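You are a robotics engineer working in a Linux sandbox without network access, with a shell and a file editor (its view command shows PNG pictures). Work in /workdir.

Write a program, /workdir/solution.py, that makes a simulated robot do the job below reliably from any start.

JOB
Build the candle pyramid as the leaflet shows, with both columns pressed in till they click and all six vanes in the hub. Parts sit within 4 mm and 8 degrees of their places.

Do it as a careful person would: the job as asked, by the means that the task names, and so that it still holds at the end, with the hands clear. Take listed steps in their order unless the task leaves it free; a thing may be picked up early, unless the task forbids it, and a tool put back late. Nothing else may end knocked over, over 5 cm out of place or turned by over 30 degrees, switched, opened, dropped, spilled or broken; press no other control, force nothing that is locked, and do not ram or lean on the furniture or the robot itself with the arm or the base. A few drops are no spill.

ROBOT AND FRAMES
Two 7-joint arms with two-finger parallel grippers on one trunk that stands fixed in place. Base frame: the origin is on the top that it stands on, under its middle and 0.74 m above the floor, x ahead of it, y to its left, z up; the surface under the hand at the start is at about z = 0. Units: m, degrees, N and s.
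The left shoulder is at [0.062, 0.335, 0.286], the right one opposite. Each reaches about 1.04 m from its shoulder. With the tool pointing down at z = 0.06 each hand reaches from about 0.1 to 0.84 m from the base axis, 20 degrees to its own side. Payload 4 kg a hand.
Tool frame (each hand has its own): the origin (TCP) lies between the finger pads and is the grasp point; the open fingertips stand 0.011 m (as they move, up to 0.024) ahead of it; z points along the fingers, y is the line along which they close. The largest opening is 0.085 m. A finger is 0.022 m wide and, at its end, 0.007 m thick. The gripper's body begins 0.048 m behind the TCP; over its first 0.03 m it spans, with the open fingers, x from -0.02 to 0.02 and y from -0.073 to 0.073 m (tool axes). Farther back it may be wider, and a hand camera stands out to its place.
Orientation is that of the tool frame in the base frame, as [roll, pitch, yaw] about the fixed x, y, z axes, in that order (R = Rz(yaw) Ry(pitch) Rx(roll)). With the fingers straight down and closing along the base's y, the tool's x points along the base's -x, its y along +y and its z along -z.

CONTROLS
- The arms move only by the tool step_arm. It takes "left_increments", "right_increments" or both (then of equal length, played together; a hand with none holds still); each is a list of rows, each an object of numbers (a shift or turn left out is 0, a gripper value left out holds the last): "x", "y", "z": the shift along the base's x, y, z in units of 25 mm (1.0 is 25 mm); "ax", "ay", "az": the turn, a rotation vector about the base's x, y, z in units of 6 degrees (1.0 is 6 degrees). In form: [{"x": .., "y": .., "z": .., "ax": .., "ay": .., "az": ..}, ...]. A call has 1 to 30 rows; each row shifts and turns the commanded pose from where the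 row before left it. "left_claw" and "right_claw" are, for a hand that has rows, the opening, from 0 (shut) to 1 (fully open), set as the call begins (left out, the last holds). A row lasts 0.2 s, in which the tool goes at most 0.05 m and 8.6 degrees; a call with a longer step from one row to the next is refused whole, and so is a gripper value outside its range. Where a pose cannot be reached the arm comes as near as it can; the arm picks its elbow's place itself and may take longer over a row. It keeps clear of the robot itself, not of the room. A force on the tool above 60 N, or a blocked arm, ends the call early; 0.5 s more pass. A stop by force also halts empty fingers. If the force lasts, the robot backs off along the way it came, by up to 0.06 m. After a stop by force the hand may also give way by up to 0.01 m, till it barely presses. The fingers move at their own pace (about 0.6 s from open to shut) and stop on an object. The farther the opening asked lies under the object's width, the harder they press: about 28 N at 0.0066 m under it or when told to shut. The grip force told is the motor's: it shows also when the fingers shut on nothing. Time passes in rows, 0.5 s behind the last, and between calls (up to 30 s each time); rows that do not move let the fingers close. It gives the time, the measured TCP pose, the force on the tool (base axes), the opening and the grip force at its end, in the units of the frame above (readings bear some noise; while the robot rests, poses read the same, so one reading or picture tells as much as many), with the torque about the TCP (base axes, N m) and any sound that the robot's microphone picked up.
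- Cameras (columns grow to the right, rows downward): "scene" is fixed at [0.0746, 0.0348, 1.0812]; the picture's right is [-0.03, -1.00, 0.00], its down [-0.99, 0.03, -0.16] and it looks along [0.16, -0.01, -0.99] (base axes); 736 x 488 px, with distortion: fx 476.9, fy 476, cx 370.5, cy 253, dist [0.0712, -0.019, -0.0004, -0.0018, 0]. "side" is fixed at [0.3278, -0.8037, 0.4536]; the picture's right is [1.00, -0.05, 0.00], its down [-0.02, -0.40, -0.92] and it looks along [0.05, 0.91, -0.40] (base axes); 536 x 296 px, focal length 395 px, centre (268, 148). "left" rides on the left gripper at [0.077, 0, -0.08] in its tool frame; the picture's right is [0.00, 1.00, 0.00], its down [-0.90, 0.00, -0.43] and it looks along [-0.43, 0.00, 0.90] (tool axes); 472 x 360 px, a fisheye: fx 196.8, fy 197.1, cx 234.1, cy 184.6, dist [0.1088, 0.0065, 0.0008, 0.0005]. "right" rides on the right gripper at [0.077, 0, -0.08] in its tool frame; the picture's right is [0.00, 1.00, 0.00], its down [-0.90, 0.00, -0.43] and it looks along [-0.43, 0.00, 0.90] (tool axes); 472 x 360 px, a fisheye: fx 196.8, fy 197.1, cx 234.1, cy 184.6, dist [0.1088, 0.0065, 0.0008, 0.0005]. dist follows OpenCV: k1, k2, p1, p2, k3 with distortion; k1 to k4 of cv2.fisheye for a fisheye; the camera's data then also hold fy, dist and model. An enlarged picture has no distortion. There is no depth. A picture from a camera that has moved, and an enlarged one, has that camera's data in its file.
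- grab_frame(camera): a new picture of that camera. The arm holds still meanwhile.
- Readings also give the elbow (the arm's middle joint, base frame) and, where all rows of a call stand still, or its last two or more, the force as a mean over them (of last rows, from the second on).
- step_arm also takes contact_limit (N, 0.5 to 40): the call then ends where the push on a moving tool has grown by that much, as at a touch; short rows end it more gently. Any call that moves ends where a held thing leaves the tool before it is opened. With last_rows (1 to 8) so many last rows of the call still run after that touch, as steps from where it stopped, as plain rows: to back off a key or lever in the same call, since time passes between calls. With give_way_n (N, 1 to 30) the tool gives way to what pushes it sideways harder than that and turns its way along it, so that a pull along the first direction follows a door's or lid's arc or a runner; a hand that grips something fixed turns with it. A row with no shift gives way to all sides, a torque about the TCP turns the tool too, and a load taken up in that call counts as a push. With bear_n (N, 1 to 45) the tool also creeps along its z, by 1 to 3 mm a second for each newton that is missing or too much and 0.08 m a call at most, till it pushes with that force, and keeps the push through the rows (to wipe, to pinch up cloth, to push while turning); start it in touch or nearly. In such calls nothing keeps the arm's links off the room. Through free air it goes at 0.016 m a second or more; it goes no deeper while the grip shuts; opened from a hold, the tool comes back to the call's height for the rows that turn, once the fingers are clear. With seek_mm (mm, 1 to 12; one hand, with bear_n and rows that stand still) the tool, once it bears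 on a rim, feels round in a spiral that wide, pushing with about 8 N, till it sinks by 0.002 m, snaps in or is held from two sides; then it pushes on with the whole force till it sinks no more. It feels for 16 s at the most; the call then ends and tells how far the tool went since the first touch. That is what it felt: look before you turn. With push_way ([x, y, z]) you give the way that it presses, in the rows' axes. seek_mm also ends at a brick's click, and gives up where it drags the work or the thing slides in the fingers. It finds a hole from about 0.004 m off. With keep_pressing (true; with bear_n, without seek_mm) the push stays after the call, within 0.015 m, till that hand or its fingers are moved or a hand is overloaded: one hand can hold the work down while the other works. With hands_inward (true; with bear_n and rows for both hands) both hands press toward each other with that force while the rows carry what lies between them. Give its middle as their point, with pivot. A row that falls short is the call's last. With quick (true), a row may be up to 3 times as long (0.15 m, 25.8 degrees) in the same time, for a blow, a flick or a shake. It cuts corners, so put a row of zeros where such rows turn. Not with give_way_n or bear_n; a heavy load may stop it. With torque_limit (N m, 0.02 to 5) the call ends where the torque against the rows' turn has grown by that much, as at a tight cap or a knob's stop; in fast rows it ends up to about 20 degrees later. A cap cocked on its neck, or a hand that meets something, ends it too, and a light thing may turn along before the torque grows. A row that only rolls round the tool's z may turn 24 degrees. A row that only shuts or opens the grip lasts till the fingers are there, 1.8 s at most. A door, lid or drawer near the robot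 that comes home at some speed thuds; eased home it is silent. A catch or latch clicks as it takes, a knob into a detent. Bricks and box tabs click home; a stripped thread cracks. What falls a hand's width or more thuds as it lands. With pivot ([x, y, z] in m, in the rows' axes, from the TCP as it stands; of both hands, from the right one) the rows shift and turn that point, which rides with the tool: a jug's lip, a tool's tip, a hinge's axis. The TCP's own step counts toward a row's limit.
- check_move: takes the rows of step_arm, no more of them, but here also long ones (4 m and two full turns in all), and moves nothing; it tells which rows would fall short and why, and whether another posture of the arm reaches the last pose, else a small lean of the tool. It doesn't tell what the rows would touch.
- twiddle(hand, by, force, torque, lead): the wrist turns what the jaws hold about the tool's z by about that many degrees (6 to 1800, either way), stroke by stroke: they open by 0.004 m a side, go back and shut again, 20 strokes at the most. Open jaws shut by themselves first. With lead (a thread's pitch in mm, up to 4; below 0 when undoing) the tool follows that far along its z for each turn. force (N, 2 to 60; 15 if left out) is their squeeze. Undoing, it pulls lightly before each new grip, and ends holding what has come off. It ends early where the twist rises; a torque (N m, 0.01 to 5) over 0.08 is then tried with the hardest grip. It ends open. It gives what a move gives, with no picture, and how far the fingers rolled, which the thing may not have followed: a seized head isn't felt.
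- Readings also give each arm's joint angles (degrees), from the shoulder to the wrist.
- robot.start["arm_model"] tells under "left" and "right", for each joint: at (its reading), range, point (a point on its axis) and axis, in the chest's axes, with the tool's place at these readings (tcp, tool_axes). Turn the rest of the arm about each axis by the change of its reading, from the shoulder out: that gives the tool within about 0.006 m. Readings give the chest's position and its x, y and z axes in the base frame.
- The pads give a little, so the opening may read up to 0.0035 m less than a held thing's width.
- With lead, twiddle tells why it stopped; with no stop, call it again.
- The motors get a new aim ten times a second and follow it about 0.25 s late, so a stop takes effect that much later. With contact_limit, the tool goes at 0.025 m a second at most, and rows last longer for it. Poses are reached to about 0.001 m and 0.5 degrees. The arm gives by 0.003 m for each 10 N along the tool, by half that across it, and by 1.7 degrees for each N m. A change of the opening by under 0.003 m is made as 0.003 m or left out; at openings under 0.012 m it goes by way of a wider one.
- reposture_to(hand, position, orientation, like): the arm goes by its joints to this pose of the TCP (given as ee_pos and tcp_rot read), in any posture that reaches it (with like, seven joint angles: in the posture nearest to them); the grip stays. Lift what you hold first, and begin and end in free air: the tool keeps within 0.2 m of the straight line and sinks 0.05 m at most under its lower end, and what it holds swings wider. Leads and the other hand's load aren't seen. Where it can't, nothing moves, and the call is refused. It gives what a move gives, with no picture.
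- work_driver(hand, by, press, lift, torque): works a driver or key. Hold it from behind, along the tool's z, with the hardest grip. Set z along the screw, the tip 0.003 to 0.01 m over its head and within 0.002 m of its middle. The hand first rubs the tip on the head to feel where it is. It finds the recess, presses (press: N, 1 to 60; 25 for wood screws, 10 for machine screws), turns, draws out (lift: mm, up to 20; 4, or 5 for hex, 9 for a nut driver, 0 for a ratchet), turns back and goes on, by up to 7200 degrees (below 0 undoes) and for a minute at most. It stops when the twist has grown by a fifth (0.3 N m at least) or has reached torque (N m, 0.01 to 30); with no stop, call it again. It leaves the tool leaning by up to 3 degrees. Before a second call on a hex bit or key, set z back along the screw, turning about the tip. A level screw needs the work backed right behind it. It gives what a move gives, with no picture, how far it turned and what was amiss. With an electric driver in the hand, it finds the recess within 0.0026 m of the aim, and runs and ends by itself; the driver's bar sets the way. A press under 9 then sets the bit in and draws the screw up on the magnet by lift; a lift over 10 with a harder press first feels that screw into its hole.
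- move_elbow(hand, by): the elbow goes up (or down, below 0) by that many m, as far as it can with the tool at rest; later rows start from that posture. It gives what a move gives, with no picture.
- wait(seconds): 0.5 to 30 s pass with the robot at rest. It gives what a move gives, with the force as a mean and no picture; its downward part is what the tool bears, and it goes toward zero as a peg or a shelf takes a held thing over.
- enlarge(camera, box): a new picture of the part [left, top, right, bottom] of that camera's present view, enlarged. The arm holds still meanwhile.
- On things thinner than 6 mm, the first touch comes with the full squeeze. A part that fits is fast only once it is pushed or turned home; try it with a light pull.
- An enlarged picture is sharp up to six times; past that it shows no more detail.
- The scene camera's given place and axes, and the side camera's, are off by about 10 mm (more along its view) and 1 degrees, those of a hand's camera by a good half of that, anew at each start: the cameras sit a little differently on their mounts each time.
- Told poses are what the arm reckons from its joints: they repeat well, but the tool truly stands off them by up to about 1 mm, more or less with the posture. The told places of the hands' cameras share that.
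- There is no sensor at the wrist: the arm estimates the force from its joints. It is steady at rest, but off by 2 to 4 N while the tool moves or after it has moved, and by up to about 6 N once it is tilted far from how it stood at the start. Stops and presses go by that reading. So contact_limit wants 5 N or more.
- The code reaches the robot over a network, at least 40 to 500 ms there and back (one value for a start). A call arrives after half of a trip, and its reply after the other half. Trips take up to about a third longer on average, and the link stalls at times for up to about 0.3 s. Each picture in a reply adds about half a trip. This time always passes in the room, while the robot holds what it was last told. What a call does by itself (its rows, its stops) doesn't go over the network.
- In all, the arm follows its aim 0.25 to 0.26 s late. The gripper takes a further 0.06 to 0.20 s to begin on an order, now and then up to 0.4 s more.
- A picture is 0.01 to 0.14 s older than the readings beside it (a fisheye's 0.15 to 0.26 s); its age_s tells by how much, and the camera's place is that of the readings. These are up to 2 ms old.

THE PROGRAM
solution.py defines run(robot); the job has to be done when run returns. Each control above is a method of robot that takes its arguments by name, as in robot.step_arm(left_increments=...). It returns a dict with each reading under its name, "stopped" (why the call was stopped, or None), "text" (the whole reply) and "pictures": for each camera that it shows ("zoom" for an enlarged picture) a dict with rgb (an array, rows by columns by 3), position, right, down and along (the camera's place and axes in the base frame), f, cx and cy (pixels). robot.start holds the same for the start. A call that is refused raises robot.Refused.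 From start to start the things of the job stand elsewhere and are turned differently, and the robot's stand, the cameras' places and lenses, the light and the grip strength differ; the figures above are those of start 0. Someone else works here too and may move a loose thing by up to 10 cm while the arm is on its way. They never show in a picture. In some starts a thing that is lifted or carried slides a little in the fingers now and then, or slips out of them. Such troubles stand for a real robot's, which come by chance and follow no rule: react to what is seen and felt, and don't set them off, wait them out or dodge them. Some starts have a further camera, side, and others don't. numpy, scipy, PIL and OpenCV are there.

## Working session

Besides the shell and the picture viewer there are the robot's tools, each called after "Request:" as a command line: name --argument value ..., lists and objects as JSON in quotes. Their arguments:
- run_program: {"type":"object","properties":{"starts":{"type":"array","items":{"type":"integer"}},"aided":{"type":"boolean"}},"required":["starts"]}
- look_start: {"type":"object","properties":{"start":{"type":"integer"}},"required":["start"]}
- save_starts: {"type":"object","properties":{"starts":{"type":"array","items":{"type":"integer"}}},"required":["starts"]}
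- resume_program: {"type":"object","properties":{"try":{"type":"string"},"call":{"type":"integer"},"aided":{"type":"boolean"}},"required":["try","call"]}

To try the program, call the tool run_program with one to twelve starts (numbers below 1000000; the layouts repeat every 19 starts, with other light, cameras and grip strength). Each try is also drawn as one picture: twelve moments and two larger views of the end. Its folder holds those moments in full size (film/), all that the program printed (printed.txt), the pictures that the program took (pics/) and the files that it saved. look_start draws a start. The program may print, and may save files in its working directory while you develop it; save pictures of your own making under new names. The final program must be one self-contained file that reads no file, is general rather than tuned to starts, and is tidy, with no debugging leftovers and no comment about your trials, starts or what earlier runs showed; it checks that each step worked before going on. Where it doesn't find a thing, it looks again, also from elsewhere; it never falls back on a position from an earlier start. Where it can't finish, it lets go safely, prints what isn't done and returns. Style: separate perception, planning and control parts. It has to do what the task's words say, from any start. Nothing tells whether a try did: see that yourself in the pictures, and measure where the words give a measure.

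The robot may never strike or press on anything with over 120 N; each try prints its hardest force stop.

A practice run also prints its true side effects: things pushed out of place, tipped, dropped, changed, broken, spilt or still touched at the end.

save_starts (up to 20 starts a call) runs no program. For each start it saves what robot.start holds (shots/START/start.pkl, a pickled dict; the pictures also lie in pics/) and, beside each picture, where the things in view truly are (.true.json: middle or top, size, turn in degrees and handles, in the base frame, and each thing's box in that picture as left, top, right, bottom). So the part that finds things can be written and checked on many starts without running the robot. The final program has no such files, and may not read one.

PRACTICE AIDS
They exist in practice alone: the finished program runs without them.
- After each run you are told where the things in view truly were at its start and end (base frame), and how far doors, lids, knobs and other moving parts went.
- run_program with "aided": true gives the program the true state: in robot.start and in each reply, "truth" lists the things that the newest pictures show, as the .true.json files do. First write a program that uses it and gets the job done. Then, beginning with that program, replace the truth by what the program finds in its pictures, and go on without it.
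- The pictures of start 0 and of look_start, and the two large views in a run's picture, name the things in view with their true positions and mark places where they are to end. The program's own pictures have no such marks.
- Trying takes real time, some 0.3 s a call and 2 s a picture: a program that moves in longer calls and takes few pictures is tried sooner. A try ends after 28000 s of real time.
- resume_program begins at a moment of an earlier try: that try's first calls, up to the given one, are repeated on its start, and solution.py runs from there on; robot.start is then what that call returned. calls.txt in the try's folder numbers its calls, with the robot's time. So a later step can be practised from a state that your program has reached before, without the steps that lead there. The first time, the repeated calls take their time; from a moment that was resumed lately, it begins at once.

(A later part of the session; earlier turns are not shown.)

```bash
cd /workdir && cat src/g_motion.py src/i_control.py
```

```text
# ======================================================================================================================
# Planning 1: postures and ways of the arms
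# ======================================================================================================================

SWINGS = np.arange(-70.0, 71.0, 10.0)
TRAVEL_HEIGHTS = (0.13, 0.19, 0.25, 0.31, 0.37, 0.43)


def cheapest_first(options, rest_of_cost):
    """Yields (cost, option) by rising cost, from some (part of the cost, option); the rest is reckoned only if needed."""
    queue = sorted((cost, k, False, option) for k, (cost, option) in enumerate(options))
    while queue:
        cost, k, whole, option = heapq.heappop(queue)
        if whole:
            yield cost, option
        elif (total := cost + rest_of_cost(option)) < math.inf:
            heapq.heappush(queue, (total, k, True, option))


class Arm:
    """Shoulder, elbow and wrist as a ball joint, a hinge and a ball joint."""

    GIRTHS = np.array([70, 60, 55, 55, 55, 60, 72, 60, 50, 48, 52, 62, 50]) * MM

    def __init__(self, model, chest):
        points, axes, frame = np.array(model["point"]), unit(model["axis"]), np.eye(4)
        straight = []
        for point, axis, at in zip(points, axes, model["at"]):
            straight.append((carry(frame, point), frame[:3, :3] @ axis))
            rot = turn(axis, -at)
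            frame = frame @ pose(point - rot @ point, rot)
        self.signs = np.array([np.sign(axis[2 if i % 2 == 0 else 1]) for i, (_, axis) in enumerate(straight)])
        heights = [point[2] for point, _ in straight]
        self.shoulder = np.array([straight[0][0][0], straight[0][0][1], heights[1]]) + chest
        self.upper, self.fore = heights[3] - heights[1], heights[5] - heights[3]
        self.hand = carry(frame, model["tcp"])[2] - heights[5]
        self.limits = np.array(model["range"])

    def _links(self, joints):
        """The tool's pose, the elbow, the wrist and the joints' axes."""
        rot, rots = np.eye(3), []
        for k, angle in enumerate(np.radians(joints * self.signs)):
            c, s = math.cos(angle), math.sin(angle)
            rot = rot @ ([[c, 0, s], [0, 1, 0], [-s, 0, c]] if k % 2 else [[c, -s, 0], [s, c, 0], [0, 0, 1]])
            rots.append(rot)
        elbow = self.shoulder + self.upper * rots[1][:, 2]
        wrist = elbow + self.fore * rots[3][:, 2]
        axes = np.array([r[:, 1 if k % 2 else 2] for k, r in enumerate(rots)]) * self.signs[:, None]
        return pose(wrist + self.hand * rot[:, 2], rot * [-1, -1, 1]), elbow, wrist, axes

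    @property
    def foot(self):
        """The pillar and the shoulder as balls, (middles, radii)."""
        return np.linspace(self.shoulder * [1, 1, 0], self.shoulder, 12), np.array([52] * 8 + [58, 66, 72, 72]) * MM

    def tool(self, joints):
        return self._links(joints)[0]

    def balls(self, joints):
        """The middles of the balls that stand for the links; GIRTHS are their radii."""
        tool, elbow, wrist, _ = self._links(joints)
        return np.vstack([np.linspace(self.shoulder, elbow, 7), np.linspace(elbow, wrist, 6)[1:],
                          wrist + 0.07 * tool[:3, 2]])

    def follow(self, joints, tools):
        """The postures that the least joint motion passes through, or None if the way can't be followed."""
        out = []
        for goal in tools:
            for _ in range(2):
                tool, elbow, wrist, axes = self._links(joints)
                levers = tool[:3, 3] - np.array([self.shoulder] * 3 + [elbow] + [wrist] * 3)
                error = np.concatenate([goal[:3, 3] - tool[:3, 3], np.cross(tool[:3, :3].T, goal[:3, :3].T).sum(0) / 2])
                rates = np.hstack([np.cross(axes, levers), axes])
                step = np.degrees(rates @ np.linalg.solve(rates.T @ rates + 1e-6 * np.eye(6), error))
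                joints = joints + step
                if np.abs(step).max() > 16 or self.slack(joints) < -2:
                    return None
            out.append(joints)
        return np.array(out)

    @staticmethod
    def _ball_joint(rots, flip):
        """The z, y, z angles of rotations, with the y angle of the given sign."""
        bend = flip * np.arccos(np.clip(rots[:, 2, 2], -1, 1))
        return np.degrees([np.arctan2(flip * rots[:, 1, 2], flip * rots[:, 0, 2]), bend,
                           np.arctan2(flip * rots[:, 2, 1], -flip * rots[:, 2, 0])]).T

    def postures(self, tool):
        """The joint angles [wrist flip, swing, joint] for a tool pose, or None; swing 0 has the elbow highest."""
        wrist = tool[:3, 3] - self.hand * tool[:3, 2]
        span = norm(wrist - self.shoulder)
        cos_bend = (span ** 2 - self.upper ** 2 - self.fore ** 2) / (2 * self.upper * self.fore)
        if abs(cos_bend) >= 0.97:
            return None
        way = (wrist - self.shoulder) / span
        up = unit(Z - way[2] * way)
        along = (span ** 2 + self.upper ** 2 - self.fore ** 2) / (2 * span)
        a = np.radians(SWINGS)[:, None]
        out = np.cos(a) * up + np.sin(a) * np.cross(way, up)
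        elbows = self.shoulder + along * way + math.sqrt(self.upper ** 2 - along ** 2) * out
        upper, fore, hinge = unit(elbows - self.shoulder), unit(wrist - elbows), np.cross(out, way)
        at_shoulder = np.stack([np.cross(hinge, upper), hinge, upper], 2)
        at_wrist = np.stack([np.cross(hinge, fore), hinge, fore], 1) @ (tool[:3, :3] * [-1, -1, 1])
        bend = np.full((len(SWINGS), 1), math.degrees(math.acos(cos_bend)))
        forward, backward = (self._ball_joint(at_shoulder, flip) for flip in (1, -1))
        first = np.where(np.abs(forward[:, 2:]) <= 90, forward, backward)
        return np.array([np.hstack([first, bend, self._ball_joint(at_wrist, flip)]) for flip in (1, -1)]) * self.signs

    def slack(self, joints):
        """How far the joint nearest to an end of its range is from it."""
        return np.minimum(joints - self.limits[:, 0], self.limits[:, 1] - joints).min(-1)


class Space:
    """What one arm has to keep clear of: the top, walls as (normal, offset), and clouds as (points, radius)."""

    def __init__(self, arm, joints, clouds, walls):
        self.arm, self.joints, self.walls = arm, joints, walls
        clouds = [(points, radius) for points, radius in clouds if len(points)]
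        self.points = np.vstack([points for points, _ in clouds]).astype(np.float32)
        self.radii = np.concatenate([np.broadcast_to(radius, len(points)) for points, radius in clouds])
        thick = self.radii > 0.02
        self.thick, self.thin = (self.points[thick], self.radii[thick]), cKDTree(self.points[~thick])

    def _room_gap(self, points, radii=0.0):
        return min(np.min(offset - points @ normal - radii) for normal, offset in self.walls)

    def ball_gap(self, centres, radii):
        """How far some balls are from everything, up to 0.05 m."""
        thin = self.thin.query(centres, distance_upper_bound=np.max(radii) + 0.05)[0] - radii
        thick = (norm(centres[:, None] - self.thick[0]) - self.thick[1]).min(1) - radii
        return min(thin.min(), thick.min(), np.min(centres[:, 2] - radii), self._room_gap(centres, radii), 0.05)

    def arm_gap(self, joints):
        return self.ball_gap(self.arm.balls(joints)[3:], Arm.GIRTHS[3:])

    def hand_gap(self, tool, opening):
        """How far the hand is from everything, up to 0.03 m."""
        blocks, corners = gripper_blocks(opening), carry(tool, gripper_shape(opening).corners)
        gap = min(corners[:, 2].min(), self._room_gap(corners), 0.03)
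        local = (self.points - tool[:3, 3].astype(np.float32)) @ tool[:3, :3].astype(np.float32)
        local[:, 1] = np.abs(local[:, 1])
        beyond = np.maximum(np.maximum(np.abs(local[:, 0] - 0.022) - 0.077, local[:, 1] - 0.076), local[:, 2] - 0.025)
        near = np.flatnonzero(beyond - self.radii < gap)
        if len(near):
            outside = np.maximum(np.maximum(blocks[:, 0:6:2] - local[near, None], local[near, None] - blocks[:, 1:6:2]), 0)
            across = np.maximum(np.hypot(outside[..., 0], outside[..., 1]) - blocks[:, 6], 0)
            gap = min(gap, (np.hypot(across, outside[..., 2]).min(1) - self.radii[near]).min())
        return gap

    def gap(self, tool, opening, load):
        """How far the hand and its load, as points in the tool's frame, are from everything."""
        gap = self.hand_gap(tool, opening)
        return gap if load is None else min(gap, self.ball_gap(carry(tool, load), 0.0))

    def posture(self, tools):
        """The best posture for the first of some tool poses from which the others are reached, and its cost."""
        postures = [self.arm.postures(tool) for tool in tools]
        if any(p is None for p in postures):
            return None, math.inf
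        postures = np.array(postures)
        slack = self.arm.slack(postures).min(0)
        jump = np.abs(np.diff(postures[..., 3:], axis=0)).max((0, 3)) if len(tools) > 1 else 0
        travel = np.abs(postures[0] - self.joints).max(-1)
        cost = (0.2 * np.abs(SWINGS) + 0.1 * np.abs(postures[0, ..., 2]) + 1.5 * np.maximum(0, 25 - slack)
                + np.array([[0], [30]]) + 0.1 * travel + np.where((slack < 7) | (jump > 60), math.inf, 0))
        wrist = tools[0][:3, 3] - self.arm.hand * tools[0][:3, 2]
        cost += 400 * max(0.0, -wrist[1] * np.sign(self.arm.shoulder[1]) - 0.03)
        best = None, math.inf
        for flip, swing in list(zip(*np.unravel_index(np.argsort(cost, None), cost.shape)))[:12]:
            if cost[flip, swing] >= best[1]:
                break
            gap = min(self.arm_gap(joints) for joints in postures[:, flip, swing])
            total = cost[flip, swing] + 500 * (0.05 - gap)
            if gap > 0.02 and total < best[1]:
                best = postures[0, flip, swing], total
        return best

    def trace(self, joints, stops):
        """The postures along straight moves through some tool poses, or None if the arm can't make them safely."""
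        poses = [self.arm.tool(joints)] + list(stops)
        path = self.arm.follow(joints, [tool for a, b in zip(poses, poses[1:]) for tool in line(a, b)])
        if path is None or self.arm.slack(path).min() < min(4, self.arm.slack(joints) - 0.5):
            return None
        least = min(0.008, self.arm_gap(joints) - 0.002)
        return path if all(self.arm_gap(posture) >= least for posture in path[::-2]) else None

    def free(self, tools, opening, load, margin):
        return all(self.gap(tool, opening, load) >= margin for tool in tools)

    def _swing(self, start, end, opening, load):
        """The postures in which a move by the joints is made, leg by leg, or None if it isn't free."""
        path = np.linspace(start, end, 2 + int(np.abs(end - start).sum() / 4))
        tools = [self.arm.tool(joints) for joints in path]
        tilts = [180 - lean(tool) for tool in tools]
        if load is not None and max(tilts) > max(tilts[0], tilts[-1]) + 15:
            return None
        least = min(0.01, self.arm_gap(start) - 0.002)
        if any(self.arm_gap(joints) < least for joints in path) or not self.free(tools, opening, load, 0.027):
            return None
        return self._legs(path, np.array([tool[:3, 3] for tool in tools]))

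    def _legs(self, path, places):
        """Splits a path till the tool keeps near the straight line of each leg."""
        chord = np.linspace(places[0], places[-1], len(places))
        if norm(places - chord).max() < 0.15 and places[:, 2].min() > chord[:, 2].min() - 0.035:
            return [path[-1]]
        half = len(path) // 2
        return self._legs(path[:half + 1], places[:half + 1]) + self._legs(path[half:], places[half:])

    def route(self, stops, opening, load, floor):
        """Steps that bring the tool to the first stop, in a posture that reaches the others; None if there are none.

        A step is a tool pose to go to in a straight line, or a posture to go to by the joints.
        Hand and load travel above the floor.
        """
        here, straight, ends = self.arm.tool(self.joints), None, []
        best, _ = self.posture(stops)
        if best is None:
            return None
        lowest = min(here[2, 3], stops[0][2, 3])
        floor += 0.025 if load is None else max(0.025, -(load @ here[2, :3]).min(), -(load @ stops[0][2, :3]).min())
        floor = max(lowest, floor if norm(here[:2, 3] - stops[0][:2, 3]) > 0.04 else 0)
        for height in [floor, *(h for h in TRAVEL_HEIGHTS if h > floor + 0.02)]:
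            start, rise = self._exit(self.joints, here, height, opening, load)
            end, _ = self._exit(best, stops[0], height, opening, load)
            if start is None or end is None:
                continue
            for way, posture in self._straight_ways(rise, start, end, stops, opening, load):
                straight = straight or way
                if norm(self.arm.balls(posture) - self.arm.balls(best)).max() < 0.1:
                    return way
            posture, _ = self.posture([end, *stops])
            if posture is not None and self.trace(posture, stops) is not None:
                ends.append((start, rise, posture))
                legs = self._swing(rise, posture, opening, load)
                if legs:
                    return [start, *legs, stops[0]]
        if straight or not ends:
            return straight
        return self._detour(ends[-2:], stops[0], opening, load)

    def _exit(self, joints, tool, height, opening, load):
        """A pose at some height that a free straight move leads to, and its posture: right above, if there is room."""
        least, top = min(0.003, self.gap(tool, opening, load) - MM), raised(tool, height)
        home = heading(self.arm.shoulder - tool[:3, 3])
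        asides = [length * turn(Z, home + angle)[:, 0] for length in (0.05, 0.1, 0.16) for angle in (0, 45, -45, 90, -90, 180)]
        fallback = None, None
        for aside in [np.zeros(3), *asides]:
            out = shifted(top, aside)
            roomy = self.gap(out, opening, load) > 0.027
            if (roomy or not aside.any()) and self.free(line(tool, out), opening, load, least):
                path = self.trace(joints, [out])
                if path is not None and (roomy or out[2, 3] < tool[2, 3] + 0.001):
                    return out, path[-1]
                fallback = fallback if path is None else (out, path[-1])
        return fallback

    def _straight_ways(self, joints, start, end, stops, opening, load):
        """Free routes of straight moves, with the hand turning the short way or the long way, and their last postures."""
        margin = min(0.015, 0.2 * norm(start[:3, 3] - end[:3, 3]) + 0.03 * norm(difference(start, end)[3:]))
        middle = between(start, end, 0.5)
        for vias in ([], [pose(middle[:3, 3], turn(Z, 180) @ middle[:3, :3])]):
            way = [start, *vias, end]
            path = self.trace(joints, [*way[1:], stops[0]])
            if path is None or self.arm.slack(path).min() < min(8, self.arm.slack(joints) - 0.5):
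                continue
            tools = [tool for a, b in zip(way, way[1:]) for tool in line(a, b)]
            if self.trace(path[-1], stops) is not None and self.free(tools, opening, load, margin):
                yield [*way, stops[0]], path[-1]

    def _detour(self, ends, stop, opening, load):
        """A route by way of one more posture, for one of some (tool pose, first posture, last posture)."""
        chance = np.random.default_rng(0)
        for attempt in range(80):
            start, first, last = ends[attempt % len(ends)]
            halfway = first + chance.uniform(0.2, 0.8) * (last - first)
            tool = raised(shifted(self.arm.tool(halfway), chance.normal(0, 0.02 + attempt * 0.0015, 3)), start[2, 3])
            postures = self.arm.postures(tool)
            via = None if postures is None else postures[0, chance.integers(2, len(SWINGS) - 2)]
            if via is not None and self.arm.slack(via) > 8 and np.abs(via - halfway).max() < 110:
                out = self._swing(first, via, opening, load)
                back = out and self._swing(via, last, opening, load)
                if back:
                    return [start, *out, *back, stop]
        return None


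# ======================================================================================================================
# Control 1: the robot's calls
# ======================================================================================================================

class Setback(Exception):
    """A step didn't work out; it may be tried anew."""


class Rig:
    """The two arms and their cameras. An aim is the pose that an arm was last told to keep."""

    def __init__(self, robot):
        start = robot.start
        self.robot, self.readings = robot, dict(start)
        self.arms = {hand: Arm(start["arm_model"][hand], np.array(start["chest position"])) for hand in HANDS}
        self.lenses = {hand: inverse(MOUNT) for hand in HANDS}
        self.offsets = {hand: np.zeros(3) for hand in HANDS}
        self.aims = {hand: self.tool(hand) for hand in HANDS}
        self.clicks = 0

    def call(self, name, **arguments):
        try:
            reply = getattr(self.robot, name)(**arguments)
        except self.robot.Refused as refusal:
            raise Setback(f"{name} was refused: {refusal}") from refusal
        self.readings.update(reply)
        self.clicks += bool(re.search("heard:.*(snap|click)", reply["text"]))
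        return reply

    def tool(self, hand):
        rot = Rotation.from_euler("xyz", self.readings[hand + "_tcp_rot"], degrees=True).as_matrix()
        return pose(self.readings[hand + "_ee_pos"] + self.offsets[hand], rot)

    def joints(self, hand):
        return np.array(self.readings[hand + "_joint angles"], float)

    def opening(self, hand):
        return float(np.clip(self.readings[hand + "_opening"], 0, WIDEST))

    def force(self, hand):
        return np.array(self.readings[hand + "_wrist_force"])

    def camera(self, hand, tool=None):
        return (self.tool(hand) if tool is None else tool) @ inverse(self.lenses[hand])

    @staticmethod
    def _rows(start, end, step):
        """Rows for a straight move that begins and ends gently; step is the longest shift of a row."""
        shift, twist = end[:3, 3] - start[:3, 3], rotation_vector(end[:3, :3] @ start[:3, :3].T)
        length = max(norm(shift) / step, norm(twist) / min(8.0, 2 + 180 * step))
        if length < 1e-3:
            return []
        for count in itertools.count(1):
            shares = np.minimum(np.minimum(np.arange(count) + 1, count - np.arange(count)) / 2.5, 1)
            if shares.sum() >= length:
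                whole = np.concatenate([shift / 0.025, twist / 6])
                return [dict(zip(("x", "y", "z", "ax", "ay", "az"), (share * whole).tolist()))
                        for share in shares / shares.sum()]

    def _play(self, hand, stops, step, **options):
        poses = [self.aims[hand], *stops]
        rows = [row for a, b in zip(poses, poses[1:]) for row in self._rows(a, b, step)] + [{}]
        for first in range(0, len(rows), 30):
            stopped = self.call("step_arm", **{hand + "_increments": rows[first:first + 30]}, **options)["stopped"]
            if stopped:
                self.aims[hand] = self.tool(hand)
                return stopped
        self.aims[hand] = poses[-1]
        return None

    def _off(self, hand, goal, distance, angle):
        miss = difference(goal, self.tool(hand))
        return norm(miss[:3]) > distance or math.degrees(norm(miss[3:])) > angle

    def glide(self, hand, stops, step=0.04, opening=None, **options):
        """Moves in straight lines through some tool poses; gives the reason if the move was stopped.

        The arm scatters round its aim, so a single reading mends the aim only in part.
        """
        if opening is not None:
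            options[hand + "_claw"] = float(np.clip(opening / WIDEST, 0, 1))
        stopped = self._play(hand, stops, step, **options)
        if stops:
            share = 1.0 if self._off(hand, self.aims[hand], 1.5 * MM, 1.0) else 0.35
            self.aims[hand] = between(self.aims[hand], self.tool(hand), share)
        return stopped

    def settle(self, hand, goal, step=0.012, within=MM):
        """Goes to a pose nearby, again and again till it is hit well enough."""
        for _ in range(3):
            stopped = self.glide(hand, [goal], step)
            if stopped:
                raise Setback(f"the {hand} hand was stopped: {stopped}")
            if not self._off(hand, goal, within, 1.0):
                return
        if self._off(hand, goal, within + 0.002, 3.0):
            raise Setback(f"the {hand} hand fell short")

    def press(self, hand, goal):
        """Aims at a pose that the tool may not reach, which makes the arm push, and lets off where the tool got to."""
        self._play(hand, [goal], 0.0012)
        lag = (self.tool(hand)[2, 3] - self.aims[hand][2, 3]) * Z
        if lag[2] > 0.6 * MM:
            self._play(hand, [shifted(self.aims[hand], lag)], 0.003)

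    def set_fingers(self, hand, opening):
        self.glide(hand, [], opening=opening)
        return self.opening(hand)

    def take_route(self, hand, steps, step=0.04):
        """Follows the steps of a route and checks that the tool got there."""
        for straight, group in itertools.groupby(steps, lambda s: s.ndim == 2):
            for stops in [list(group)] if straight else group:
                goal = stops[-1] if straight else self.arms[hand].tool(stops)
                stopped = self.glide(hand, stops, step) if straight else self.call(
                    "reposture_to", hand=hand, position=goal[:3, 3].tolist(), like=stops.tolist(),
                    orientation=Rotation.from_matrix(goal[:3, :3]).as_euler("xyz", degrees=True).tolist())["stopped"]
                if not straight:
                    self.aims[hand] = self.tool(hand)
                if stopped or self._off(hand, goal, 0.006, 3.0):
                    raise Setback(f"the {hand} hand didn't arrive: {stopped or 'it fell short'}")

    def picture(self, hand, box, shift=0.25, twist=0.04):
        """An enlarged picture; its camera may be off by about that shift in mm and that twist."""
        data = self.call("enlarge", camera=hand, box=[int(round(side)) for side in box])["pictures"]["zoom"]
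        chain = [Unknown(np.eye(4), shift, twist), self.lenses[hand], inverse(self.tool(hand))]
        return Picture(data, chain, hand, self.cover(hand))

    def cover(self, hand):
        """The parts of the robot that may stand in the view of a hand's camera, as (shape, pose)."""
        other = other_hand(hand)
        return [(gripper_shape(self.opening(hand), False), self.tool(hand)), (MAST, np.eye(4)),
                (gripper_shape(self.opening(other)), self.tool(other)),
                *((BALL, pose(at)) for at in self.arms[other].balls(self.joints(other))),
                *((PILLAR, pose(arm.shoulder * [1, 1, 0])) for arm in self.arms.values())]

    def picture_of(self, hand, points, margin, **doubt):
        """An enlarged picture that shows some points with a margin round them."""
        seen = carry(inverse(self.camera(hand)), points)
        pixels = fisheye_pixels(seen)
        pad = margin * FISHEYE["focal"][0] / norm(seen).min()
        middle = np.clip((pixels.min(0) + pixels.max(0)) / 2, 60, FISHEYE["size"] - 50)
        half = np.clip((pixels.max(0) - pixels.min(0)) / 2 + pad, 36, 125)
        half = np.maximum(half, 0.75 * half.max())
        low, high = np.maximum(middle - half, [30, 0]), np.minimum(middle + half, FISHEYE["size"] - [30, 0])
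        return self.picture(hand, [*low, *high], **doubt)
```

```bash
cd /workdir && cat src/h_grasp.py
```

```text
# ======================================================================================================================
# Planning 2: seats, grasps and views
# ======================================================================================================================

SPINS = {"vane": (0,), "bar": (0, 180)}
ANY_SPIN = range(0, 360, 15)
STEADY_RESTS = {"column": [(0, 90)], "turntable": [(0, 0), (0, 103)], "tree": [(0, 99)], "toadstool": [(0, 81)],
                "candle": [(0, 0), (0, 90)], "bar": [(0, 0)], "knob": [(0, 0), (0, 65)], "hub": [(0, 0), (0, 90)],
                "vane": [(-34, 9)]}
AWKWARD_RESTS = {"toadstool": [(0, 180)], "bar": [(90, 0)], "knob": [(0, 180)], "hub": [(0, 180)],
                 "vane": [(-86, -9), (150, 0)]}
SETTLING = {("tree", (0, 99)): [(0, 70)], ("toadstool", (0, 81)): [(0, 105)], ("bar", (0, 0)): [(48, 0), (-48, 0)],
            ("knob", (0, 0)): [(0, 22)], ("hub", (0, 0)): [(0, 20), (0, 40)],
            ("vane", (-34, 9)): [(-50, 3), (0, 9), (48, 0)], ("vane", (-86, -9)): [(-120, -9)]}


@dataclass(eq=False)
class Seat:
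    """Where a part of one of some kinds belongs on its carrier, and how deep it goes in, in metres."""

    kinds: tuple
    carrier: Thing
    place: np.ndarray
    depth: float
    spins: tuple = ANY_SPIN
    part: Thing = None
    firm, pushes_due = True, 0

    @property
    def pose(self):
        return self.carrier.pose @ self.place

    @property
    def guides(self):
        """The things that tell where the seat is."""
        return [self.carrier]

    @property
    def stages(self):
        """The seats that a part passes on its way in, this one last."""
        return [self]

    def mouths(self):
        """The points where the part and the carrier first meet."""
        return carry(self.pose, MOUTHS[self.kinds[0]] * MM)

    def goals(self):
        return [self.pose @ spin(angle) for angle in self.spins]

    def nearest(self, where):
        """The seated pose that a part comes to from some pose with the least turning."""
        if self.kinds[0] in SPINS:
            return max(self.goals(), key=lambda goal: goal[:3, 0] @ where[:3, 0])
        return pose(self.pose[:3, 3], turn_onto(where[:3, 2], self.pose[:3, 2]) @ where[:3, :3])

    def height_of(self, where):
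        """How high a part stands over its seated pose; None if it isn't in the seat at all."""
        off = difference(self.nearest(where), where)
        in_line = norm(off[:2]) < 3 * MM and math.degrees(norm(off[3:])) < 7
        return off[2] if in_line and -3 * MM < off[2] < self.depth - 1.5 * MM else None

    def book(self, part):
        part.state, part.seat, self.part = FITTED, self, part


@dataclass(eq=False)
class BarSeat(Seat):
    """The cross bar goes over the shaft first, and then over the pins of both columns."""

    columns: list = None
    turntable: Thing = None
    on_shaft: bool = False

    @property
    def pose(self):
        a, b = (carry(column.pose, COLUMN_HEAD * MM * Z) for column in self.columns)
        middle = carry(self.turntable.pose, SHAFT_TOP * MM * Z) - self.depth * Z if self.on_shaft else (a + b) / 2
        return pose(middle, turn(Z, heading(a - b)))

    @property
    def firm(self):
        return not self.on_shaft

    @property
    def guides(self):
        return [*self.columns, self.turntable][:2 + self.on_shaft]

    @property
    def stages(self):
        return [replace(self, depth=0.012, on_shaft=True), self]

    def mouths(self):
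        return carry(self.pose, self.depth * Z + np.outer([0] if self.on_shaft else [-1, 1], COLUMN_REACH * MM * X))


class Spot(Seat):
    """A place on the mat where a part can be put down in one of its resting poses."""

    def __init__(self, kind, place):
        super().__init__((kind,), None, place, 0.0, SPINS.get(kind, ANY_SPIN))

    @property
    def pose(self):
        return self.place

    @property
    def guides(self):
        return []

    def mouths(self):
        return carry(self.pose, SHAPES[self.kinds[0]].middle[None])


MOUTHS = {kind: np.array([[0, 0, height]]) for kind, height in (
    ("column", 0), ("turntable", BEARING_DEPTH), ("tree", FIGURE_PEG), ("candle", CUP_DEPTH), ("knob", KNOB_DEPTH),
    ("hub", HUB_DEPTH), ("vane", 0))}


def leaflet_steps(room):
    """The seats of the pyramid, step by step as the leaflet numbers them."""
    (base,), (turntable,), (hub,), columns = (room.all(kind) for kind in ("base", "turntable", "hub", "column"))

    def seats(kinds, carriers, places, depth, **more):
        return [Seat(kinds, carrier, pose(np.array(place[:3]) * MM, turn(Z, sum(place[3:]))), depth * MM, **more)
                for carrier in carriers for place in places]

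    return [seats(("column",), [base], [(side * COLUMN_REACH, 0, BASE_TOP) for side in (1, -1)], COLUMN_PEG),
            seats(("turntable",), [base], [(0, 0, BEARING_TOP - BEARING_DEPTH)], BEARING_DEPTH, spins=range(30, 360, 60)),
            seats(("tree", "toadstool"), [turntable], ring(DISC_REACH, 3, z=DISC_TOP - FIGURE_PEG), FIGURE_PEG),
            seats(("candle",), [base], [(*at, CUP_TOP - CUP_DEPTH) for at in CUPS], CUP_DEPTH),
            [BarSeat(("bar",), base, None, (COLUMN_TOP - COLUMN_HEAD) * MM, SPINS["bar"], None, columns, turntable)],
            seats(("knob",), columns, [(0, 0, COLUMN_TOP - KNOB_DEPTH)], KNOB_DEPTH),
            seats(("hub",), [turntable], [(0, 0, SHAFT_TOP - HUB_DEPTH)], HUB_DEPTH),
            seats(("vane",), [hub], [(*at, 60 * k) for k, at in enumerate(ring(HUB_REACH, 6, z=HUB_TOP))], VANE_PEG,
                  spins=SPINS["vane"])]


@dataclass(eq=False)
class Grasp:
    """The tool's pose in a part's frame, with the part's width there."""

    tool: np.ndarray
    width: float
    cost: float

    @property
    def release(self):
        return max(self.width + 0.007, 0.015)


def grasps(point, width, bites, tilts, side=0.0, roll=0.0, corner=0.0, cost=0.0):
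    """Grasps whose fingertips pass a point by some bites, at some tilts; the first of each is liked best.

    Lengths are in mm. Well tilted fingers take the point that far toward their lower corner.
    """
    return [Grasp(pose(np.array(point) * MM, turn(X, roll) @ hand_turn(side, tilt))
                  @ pose([-corner * MM * np.sign(tilt) * (abs(tilt) > 20), 0, bite * MM - fingertip(width * MM)]),
                  width * MM, cost + 0.8 * abs(tilt - tilts[0]) + 6 * (bites[0] - bite) ** 0.7)
            for bite in bites for tilt in tilts]


def vane_grasps(bites, tilts, roll=0.0):
    """Grasps on a vane's stem, with the camera on the peg's side or, less liked, on the blade's."""
    along, width = (19, 9.4) if roll % 180 else (11.5, 7.9)
    return [grasp for side, cost in ((180, 0), (0, 30))
            for grasp in grasps((along, 0, 4.7), width, bites, tilts, side, roll, cost=cost)]


def askew(choice):
    """Some grasps and, less liked, the same with the hand turned a little about its fingers."""
    return [replace(grasp, tool=grasp.tool @ spin(angle), cost=grasp.cost + 2 * abs(angle))
            for grasp in choice for angle in (0, 25, -25)]


PIN_GRASP, = grasps((0, 0, COLUMN_HEAD), 6, (-1.5,), (0,))
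SHAFT_GRASP, = grasps((0, 0, 165), 6, (5,), (0,))
GRASPS = {
    "column": [PIN_GRASP] + grasps((0, 0, 113), 18, (3, 0), (45, 20, -20, 0), cost=150),
    "turntable": [SHAFT_GRASP] + grasps((0, 0, 165), 6, (5,), (20, -20), cost=16)
    + grasps((0, 0, 96), 14, (4, 0), (45, 60), cost=60),
    "tree": grasps((0, 0, 17), 21.2, (5, 3), (25, 35, 45), corner=3)
    + grasps((0, 0, 17), 21.2, (3, 1.5), (45, 55, 65), cost=25),
    "toadstool": grasps((0, 0, 27.5), 21.2, (7, 3, 1.5), (25, 35, 45, 55, 65)),
    "candle": grasps((0, 0, 40), 14, (6, 0), (0, 15, -15, 30, 45)),
    "bar": grasps((0, 0, 5), 24, (3.2,), (0,)) + grasps((0, 0, 5), 24, (1.5,), (12, -12), cost=30),
    "knob": grasps((0, 0, 7.6), 18.8, (5, 3.5), (0, 12, -12, 30, -30, 45, -45), corner=4.5),
    "hub": grasps((0, 0, 11), 55.6, (6, 2), (0, 15, -15, 30, -30, 45)),
    "vane": vane_grasps((3, 2, 1), (0, 10, -10))}
THUMBS = {kind: grasps((0, 0, height), 0, (0,), (0,))[0] for kind, height in (
    ("column", COLUMN_TOP), ("turntable", SHAFT_TOP), ("candle", 60.3), ("knob", 17), ("hub", HUB_TOP), ("vane", 9.4))}
LOOKOUTS = {"bar": (0, 35, 0), "hub": (-30, 0, 0)}
ACROSS = (90, 70, 110, 50, 130)
SHIFTING_GRASPS = {
    "column": askew([grasp for height, width, cost in ((64, 12.8, 0), (96, 18, 10), (31, 18, 10), (119, 18, 30), (8, 18, 30))
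                     for grasp in grasps((0, 0, height), width, (4,), ACROSS, cost=cost)]),
    "turntable": askew([grasp for height, width in ((100, 14), (62, 6), (140, 6))
                        for grasp in grasps((0, 0, height), width, (4,), (*ACROSS, 30), cost=abs(height - 80))]),
    "tree": askew(grasps((0, 0, 17), 21.2, (5, 2), (*ACROSS, 0, 15, 150))),
    "toadstool": askew(grasps((0, 0, 27.5), 21.2, (5, 2), (*ACROSS, 0, 15, 150, 180))),
    "candle": askew([grasp for height in (30, 48, 12) for grasp in grasps((0, 0, height), 14, (3,), ACROSS)]),
    "bar": [grasp for roll, width in ((0, 24), (90, 10), (-90, 10)) for x in (0, -35, 35, -62, 62)
            for grasp in grasps((x, 0, 5), width, (3.2, 0), (0, 20, -20), roll=roll, cost=abs(x))],
    "knob": grasps((0, 0, 7.6), 18.8, (3.5, 2), (90, 65, 110, 130, 155, 180), corner=3),
    "hub": grasps((0, 0, 11), 55.6, (6, 0), (90, 65, 112, 135, 155, 180)),
    "vane": [grasp for roll in (0, 90, -90, 180) for grasp in vane_grasps((3.5, 1.5), (0, 25, -25, 45, -45), roll)]}


@dataclass(eq=False)
class Plan:
    """How a part is taken: by which hand, with which tool pose in the part's frame, and with which opening."""

    part: Thing
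    hand: str
    grasp: Grasp
    tool: np.ndarray
    grip: np.ndarray
    opening: float
    cost: float
    seat: Seat = None


def backed(tool, distance):
    return tool @ pose(-distance * Z)


def pick_path(part, tool):
    """Tool poses from where the fingers are clear of a part to where they grasp it."""
    clear = 0.05 - carry(inverse(tool), part.corners)[:, 2].min()
    return [backed(tool, distance) for distance in (max(clear, 0.045), 0.02, 0.007, 0)]


def span(part, tool, width):
    """How wide apart the fingers have to pass a part to reach a tool pose in its frame."""
    seen = carry(inverse(tool), part.shape.skin)
    passed = seen[(np.abs(seen[:, 0]) < 0.011) & (seen[:, 2] < fingertip(width))]
    return 2 * np.abs(passed[:, 1]).max(initial=width / 2)


def twist_path(part, tool, angle):
    """The poses of a tool, given in a part's frame, that turns the part about its axis by an angle."""
    return [part.pose @ spin(a) @ tool for a in np.linspace(0, angle, 1 + math.ceil(abs(angle) / 30))]


def seat_path(seat, goal, grip):
    """Tool poses from well above a seat to where the held part sits in it."""
    entry = seat.stages[0].pose[2, 3] + seat.stages[0].depth - seat.pose[2, 3]
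    return [shifted(goal @ inverse(grip), height * Z) for height in (entry + 0.07, entry + 0.03, entry, 0.007, 0)]


def lookout(kind, tool):
    """A tool pose shifted so that the held part doesn't hide what is under it from its own hand's camera."""
    return shifted(tool, tool[:3, :3] @ LOOKOUTS.get(kind, (0, 0, 0)) * [MM, MM, 0])


class Planner:
    """Chooses how to take parts and how to turn them at their seats.

    Spaces are given for each hand. Failures count the vain tries for each part, (part, hand) and (part, hand, grasp).
    """

    def __init__(self, spaces, failures):
        self.spaces, self.failures, self.known = spaces, failures, {}

    def _distrust(self, part, hand, grasp):
        return 25 * self.failures[part, hand] + 30 * self.failures[part, hand, grasp]

    def closeness(self, path, opening):
        """A cost that grows as the hand comes near things on a path, without end where it would touch."""
        cost = 0.0
        for tool, worth in zip(path[::-1], (0.5, 1, 1, 1, 1)):
            gap = self.spaces["left"].hand_gap(tool, opening)
            if gap < 0.9 * MM:
                return math.inf
            cost += worth * (0.06 / gap + 800 * max(0.0, 0.012 - gap))
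        return cost

    def ranked(self, hand, options):
        """Yields some (cost, stops, result) as (cost, result), by rising cost when the arm's posture is counted too."""
        ways = cheapest_first(((cost, rest) for cost, *rest in options), lambda way: self.spaces[hand].posture(way[0])[1])
        return ((cost, result) for cost, (_, result) in ways)

    def cheapest(self, hand, options):
        return next(self.ranked(hand, options), (math.inf, None))

    def picks(self, part, grasp, twist=0.0):
        """The ways to make a grasp, as (cost, stops, (tool, grip, opening)). A lying vane rights itself in the fingers."""
        level = heading(part.pose[2, :3]) if lean(part.pose) > 20 else 0.0
        roll = wrap(math.degrees(math.atan2(*part.pose[2, 1:3]) - math.atan2(*-grasp.tool[1:3, 2])))
        slants = {-np.clip(roll, -most, most) for most in (0, 7, 14, 22, 32)} if part.kind == "vane" else (0,)
        options = []
        for angle, slant in itertools.product(SPINS.get(part.kind, np.array(ANY_SPIN) + level), slants):
            pads = pose(carry(grasp.tool, (fingertip(grasp.width) - 0.003) * Z))
            tool = spin(angle) @ pads @ pose(rot=turn(X, slant)) @ inverse(pads) @ grasp.tool
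            world = part.pose @ tool
            tilt, slope = 180 - lean(world), math.degrees(math.asin(abs(world[2, 1])))
            if tilt < 72 and (slope < 16 or part.kind in SPINS or lean(part.pose) < 45):
                path, width = pick_path(part, world), span(part, tool, grasp.width)
                for opening, cost in ((width + 0.014, 0), (width + 0.008, 12)):
                    cost += self.closeness(path, opening) + 0.3 * slope + 1.5 * abs(slant) + max(0, tilt - 45)
                    if cost < math.inf:
                        result = tool, inverse(spin(angle) @ grasp.tool), opening
                        options.append((cost, [path[0], *twist_path(part, tool, twist)], result))
        return options

    def landings(self, seats, grip, opening):
        """The ways to bring a held part to some seats, as (cost, stops, (seat, goal))."""
        paths = [(seat_path(seat, goal, grip), (seat, goal)) for seat in seats for goal in seat.goals()
                 for _, slope, down in [goal[2, :3] @ grip[:3, :3].T] if down < -0.3 and abs(slope) < 0.72]
        options = [(self.closeness(path, opening) + abs(path[0][2, 1]) * 40, [path[0], path[-1]], result)
                   for path, result in paths]
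        return [option for option in options if option[0] < math.inf]

    def _landing(self, seats, grasp, hand):
        """The cheapest landing for a grasp, as (cost, (seat, goal))."""
        key = tuple(seats), grasp
            options = self.landings(seats, inverse(grasp.tool), grasp.release)
            self.known[key] = {each: self.cheapest(each, options) for each in HANDS}
        return self.known[key][hand]

    def transfer(self, part, seats, choice=None):
        """The best plan to take a part straight to one of some seats, with some choice of grasps; None if there is none."""
        best = None
        for grasp in sorted(choice or GRASPS[part.kind], key=lambda g: g.cost):
            settled = best and not self.failures[part, best.hand]
            if settled and grasp.cost > best.grasp.cost + min(40.0, best.cost - 80):
                break
            picks = self.picks(part, grasp)
            for hand in HANDS if picks else ():
                taking, pick = self.cheapest(hand, picks)
                landing, place = self._landing(seats, grasp, hand) if pick else (math.inf, None)
                cost = grasp.cost + taking + landing + self._distrust(part, hand, grasp)
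                if cost < (best.cost if best else math.inf):
                    best = Plan(part, hand, grasp, *pick, cost, place[0])
        return best

    def touch(self, part, grasp, twist=0.0):
        """The best plan to make a grasp on a part that stays where it is, and to twist it; None if there is none."""
        picks = self.picks(part, grasp, twist)
        plans = [Plan(part, hand, grasp, *pick, cost + self._distrust(part, hand, grasp))
                 for hand in HANDS for cost, pick in [self.cheapest(hand, picks)] if pick]
        return min(plans, key=lambda plan: plan.cost, default=None)

    def sites(self):
        """Poses on the mat, turned every way, at the places in easy reach that are farthest from everything."""
        space = self.spaces["left"]
        places = np.array(list(itertools.product(np.arange(0.16, 0.55, 0.02), np.arange(-0.5, 0.51, 0.02), [MM])))
        room = np.minimum(cKDTree(space.points[space.points[:, 2] < 0.25, :2]).query(places[:, :2])[0],
                          np.min([offset - places @ normal - 0.04 for normal, offset in space.walls], 0))
        ease = np.minimum(room, 0.11) - 0.03 * np.abs(places[:, 1]) - 0.08 * np.abs(places[:, 0] - 0.36)
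        chosen = []
        for place in places[np.argsort(-ease)]:
            if len(chosen) < 4 and all(norm(place - other) > 0.13 for other in chosen):
                chosen.append(place)
        return [pose(place, turn(Z, yaw)) for place in chosen for yaw in range(0, 360, 45)]

    def spots(self, kind, rest, sites):
        """The spots from which a part comes to some rest at some sites."""
        return [Spot(kind, site @ resting(kind, *way)) for site in sites for way in [rest, *SETTLING.get((kind, rest), ())]]

    def _by_way_of(self, part, seats, rests, onward):
        """A plan to put a part down in one of some rests, at a site from which there is a plan to go on with."""
        kind = part.kind
        for rest in rests:
            if (kind, rest) not in self.known:
                plans = [(onward(Thing(kind, site @ resting(kind, *rest)), seats), site) for site in self.sites]
                best = sorted(((plan.cost, site) for plan, site in plans if plan), key=lambda entry: entry[0])[:12]
                self.known[kind, rest] = self.spots(kind, rest, [site for _, site in best])
            if plan := self.transfer(part, self.known[kind, rest], GRASPS[kind] + SHIFTING_GRASPS[kind]):
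                return plan
        return None

    def shift(self, part, seats):
        """A plan to put a part down where and how it can be taken to one of some seats; None if there is none."""
        return self._by_way_of(part, seats, STEADY_RESTS[part.kind], self.transfer)

    def rescue(self, part, seats):
        """A plan to get a part out to where there is room to turn it over; None if there is none."""
        return self._by_way_of(part, seats, AWKWARD_RESTS.get(part.kind, ()), self.shift)


def view_pose(target, side, elevation, distance):
    """The tool pose whose camera looks at a target from a heading and an elevation, past the fingers."""
    rot = hand_turn(side, 64.5 + 16 - elevation)
    return pose(eye_at(target, side, elevation, distance) - rot @ MOUNT[:3, 3], rot)


def eye_at(target, side, elevation, distance):
    return target + turn(Z, side) @ turn(Y, -elevation) @ X * distance


def views_about(side, elevation, distance, sides=(0, 20, -20, 45, -45, 75, -75)):
    """A view and those near it, as (heading, elevation, distance, cost)."""
    return [(side + a, elevation + b, distance + c, 0.7 * abs(a) + 1.5 * abs(b) + 300 * abs(c))
            for a in sides for b in (0, -12, 12) for c in (0, -0.05, 0.05)]


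def watch_cost(eye, mouths, first_eye, used, shown, blockers):
    """How poorly an eye adds to a first one and some used ones in seeing where some (shape, pose) meet at the mouths."""
    cost = 0.0
    for mouth in mouths:
        near = [entry for entry in shown if norm(carry(entry[1], entry[0].skin[::4]) - mouth).min() < 0.02]
        for shape, where in near:
            others = [*blockers, *(entry for entry in shown if entry[1] is not where)]
            cost += 240 * (1 - shape.visible(where, eye, others, mouth, 0.024)) ** 2 / len(near)
        across = abs(math.sin(math.radians(heading(eye - mouth) - heading(first_eye - mouth))))
        cost += 30 * (1 - across) + 3 * max(0.0, 50 - angle_between(eye - mouth, first_eye - mouth))
        cost += sum(2.5 * max(0.0, 35 - angle_between(eye - mouth, other - mouth)) for other in used)
    return cost / len(mouths)


def watch_views(within_reach, mouths, *scene):
    """Views of a joint for the free hand, as (heading, elevation, distance, cost); the scene is as for watch_cost."""
    target, views = mouths.mean(0), []
    for side, elevation in itertools.product(range(0, 360, 20), (15, 27, 40, 55)):
        distances = [d for d in (0.23, 0.28, 0.34) if within_reach(view_pose(target, side, elevation, d))]
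        if distances:
            cost = watch_cost(eye_at(target, side, elevation, distances[0]), mouths, *scene)
            views += [(side, elevation, d, cost + 0.5 * abs(elevation - 27) + 250 * (d - 0.23)) for d in distances]
    return views
```

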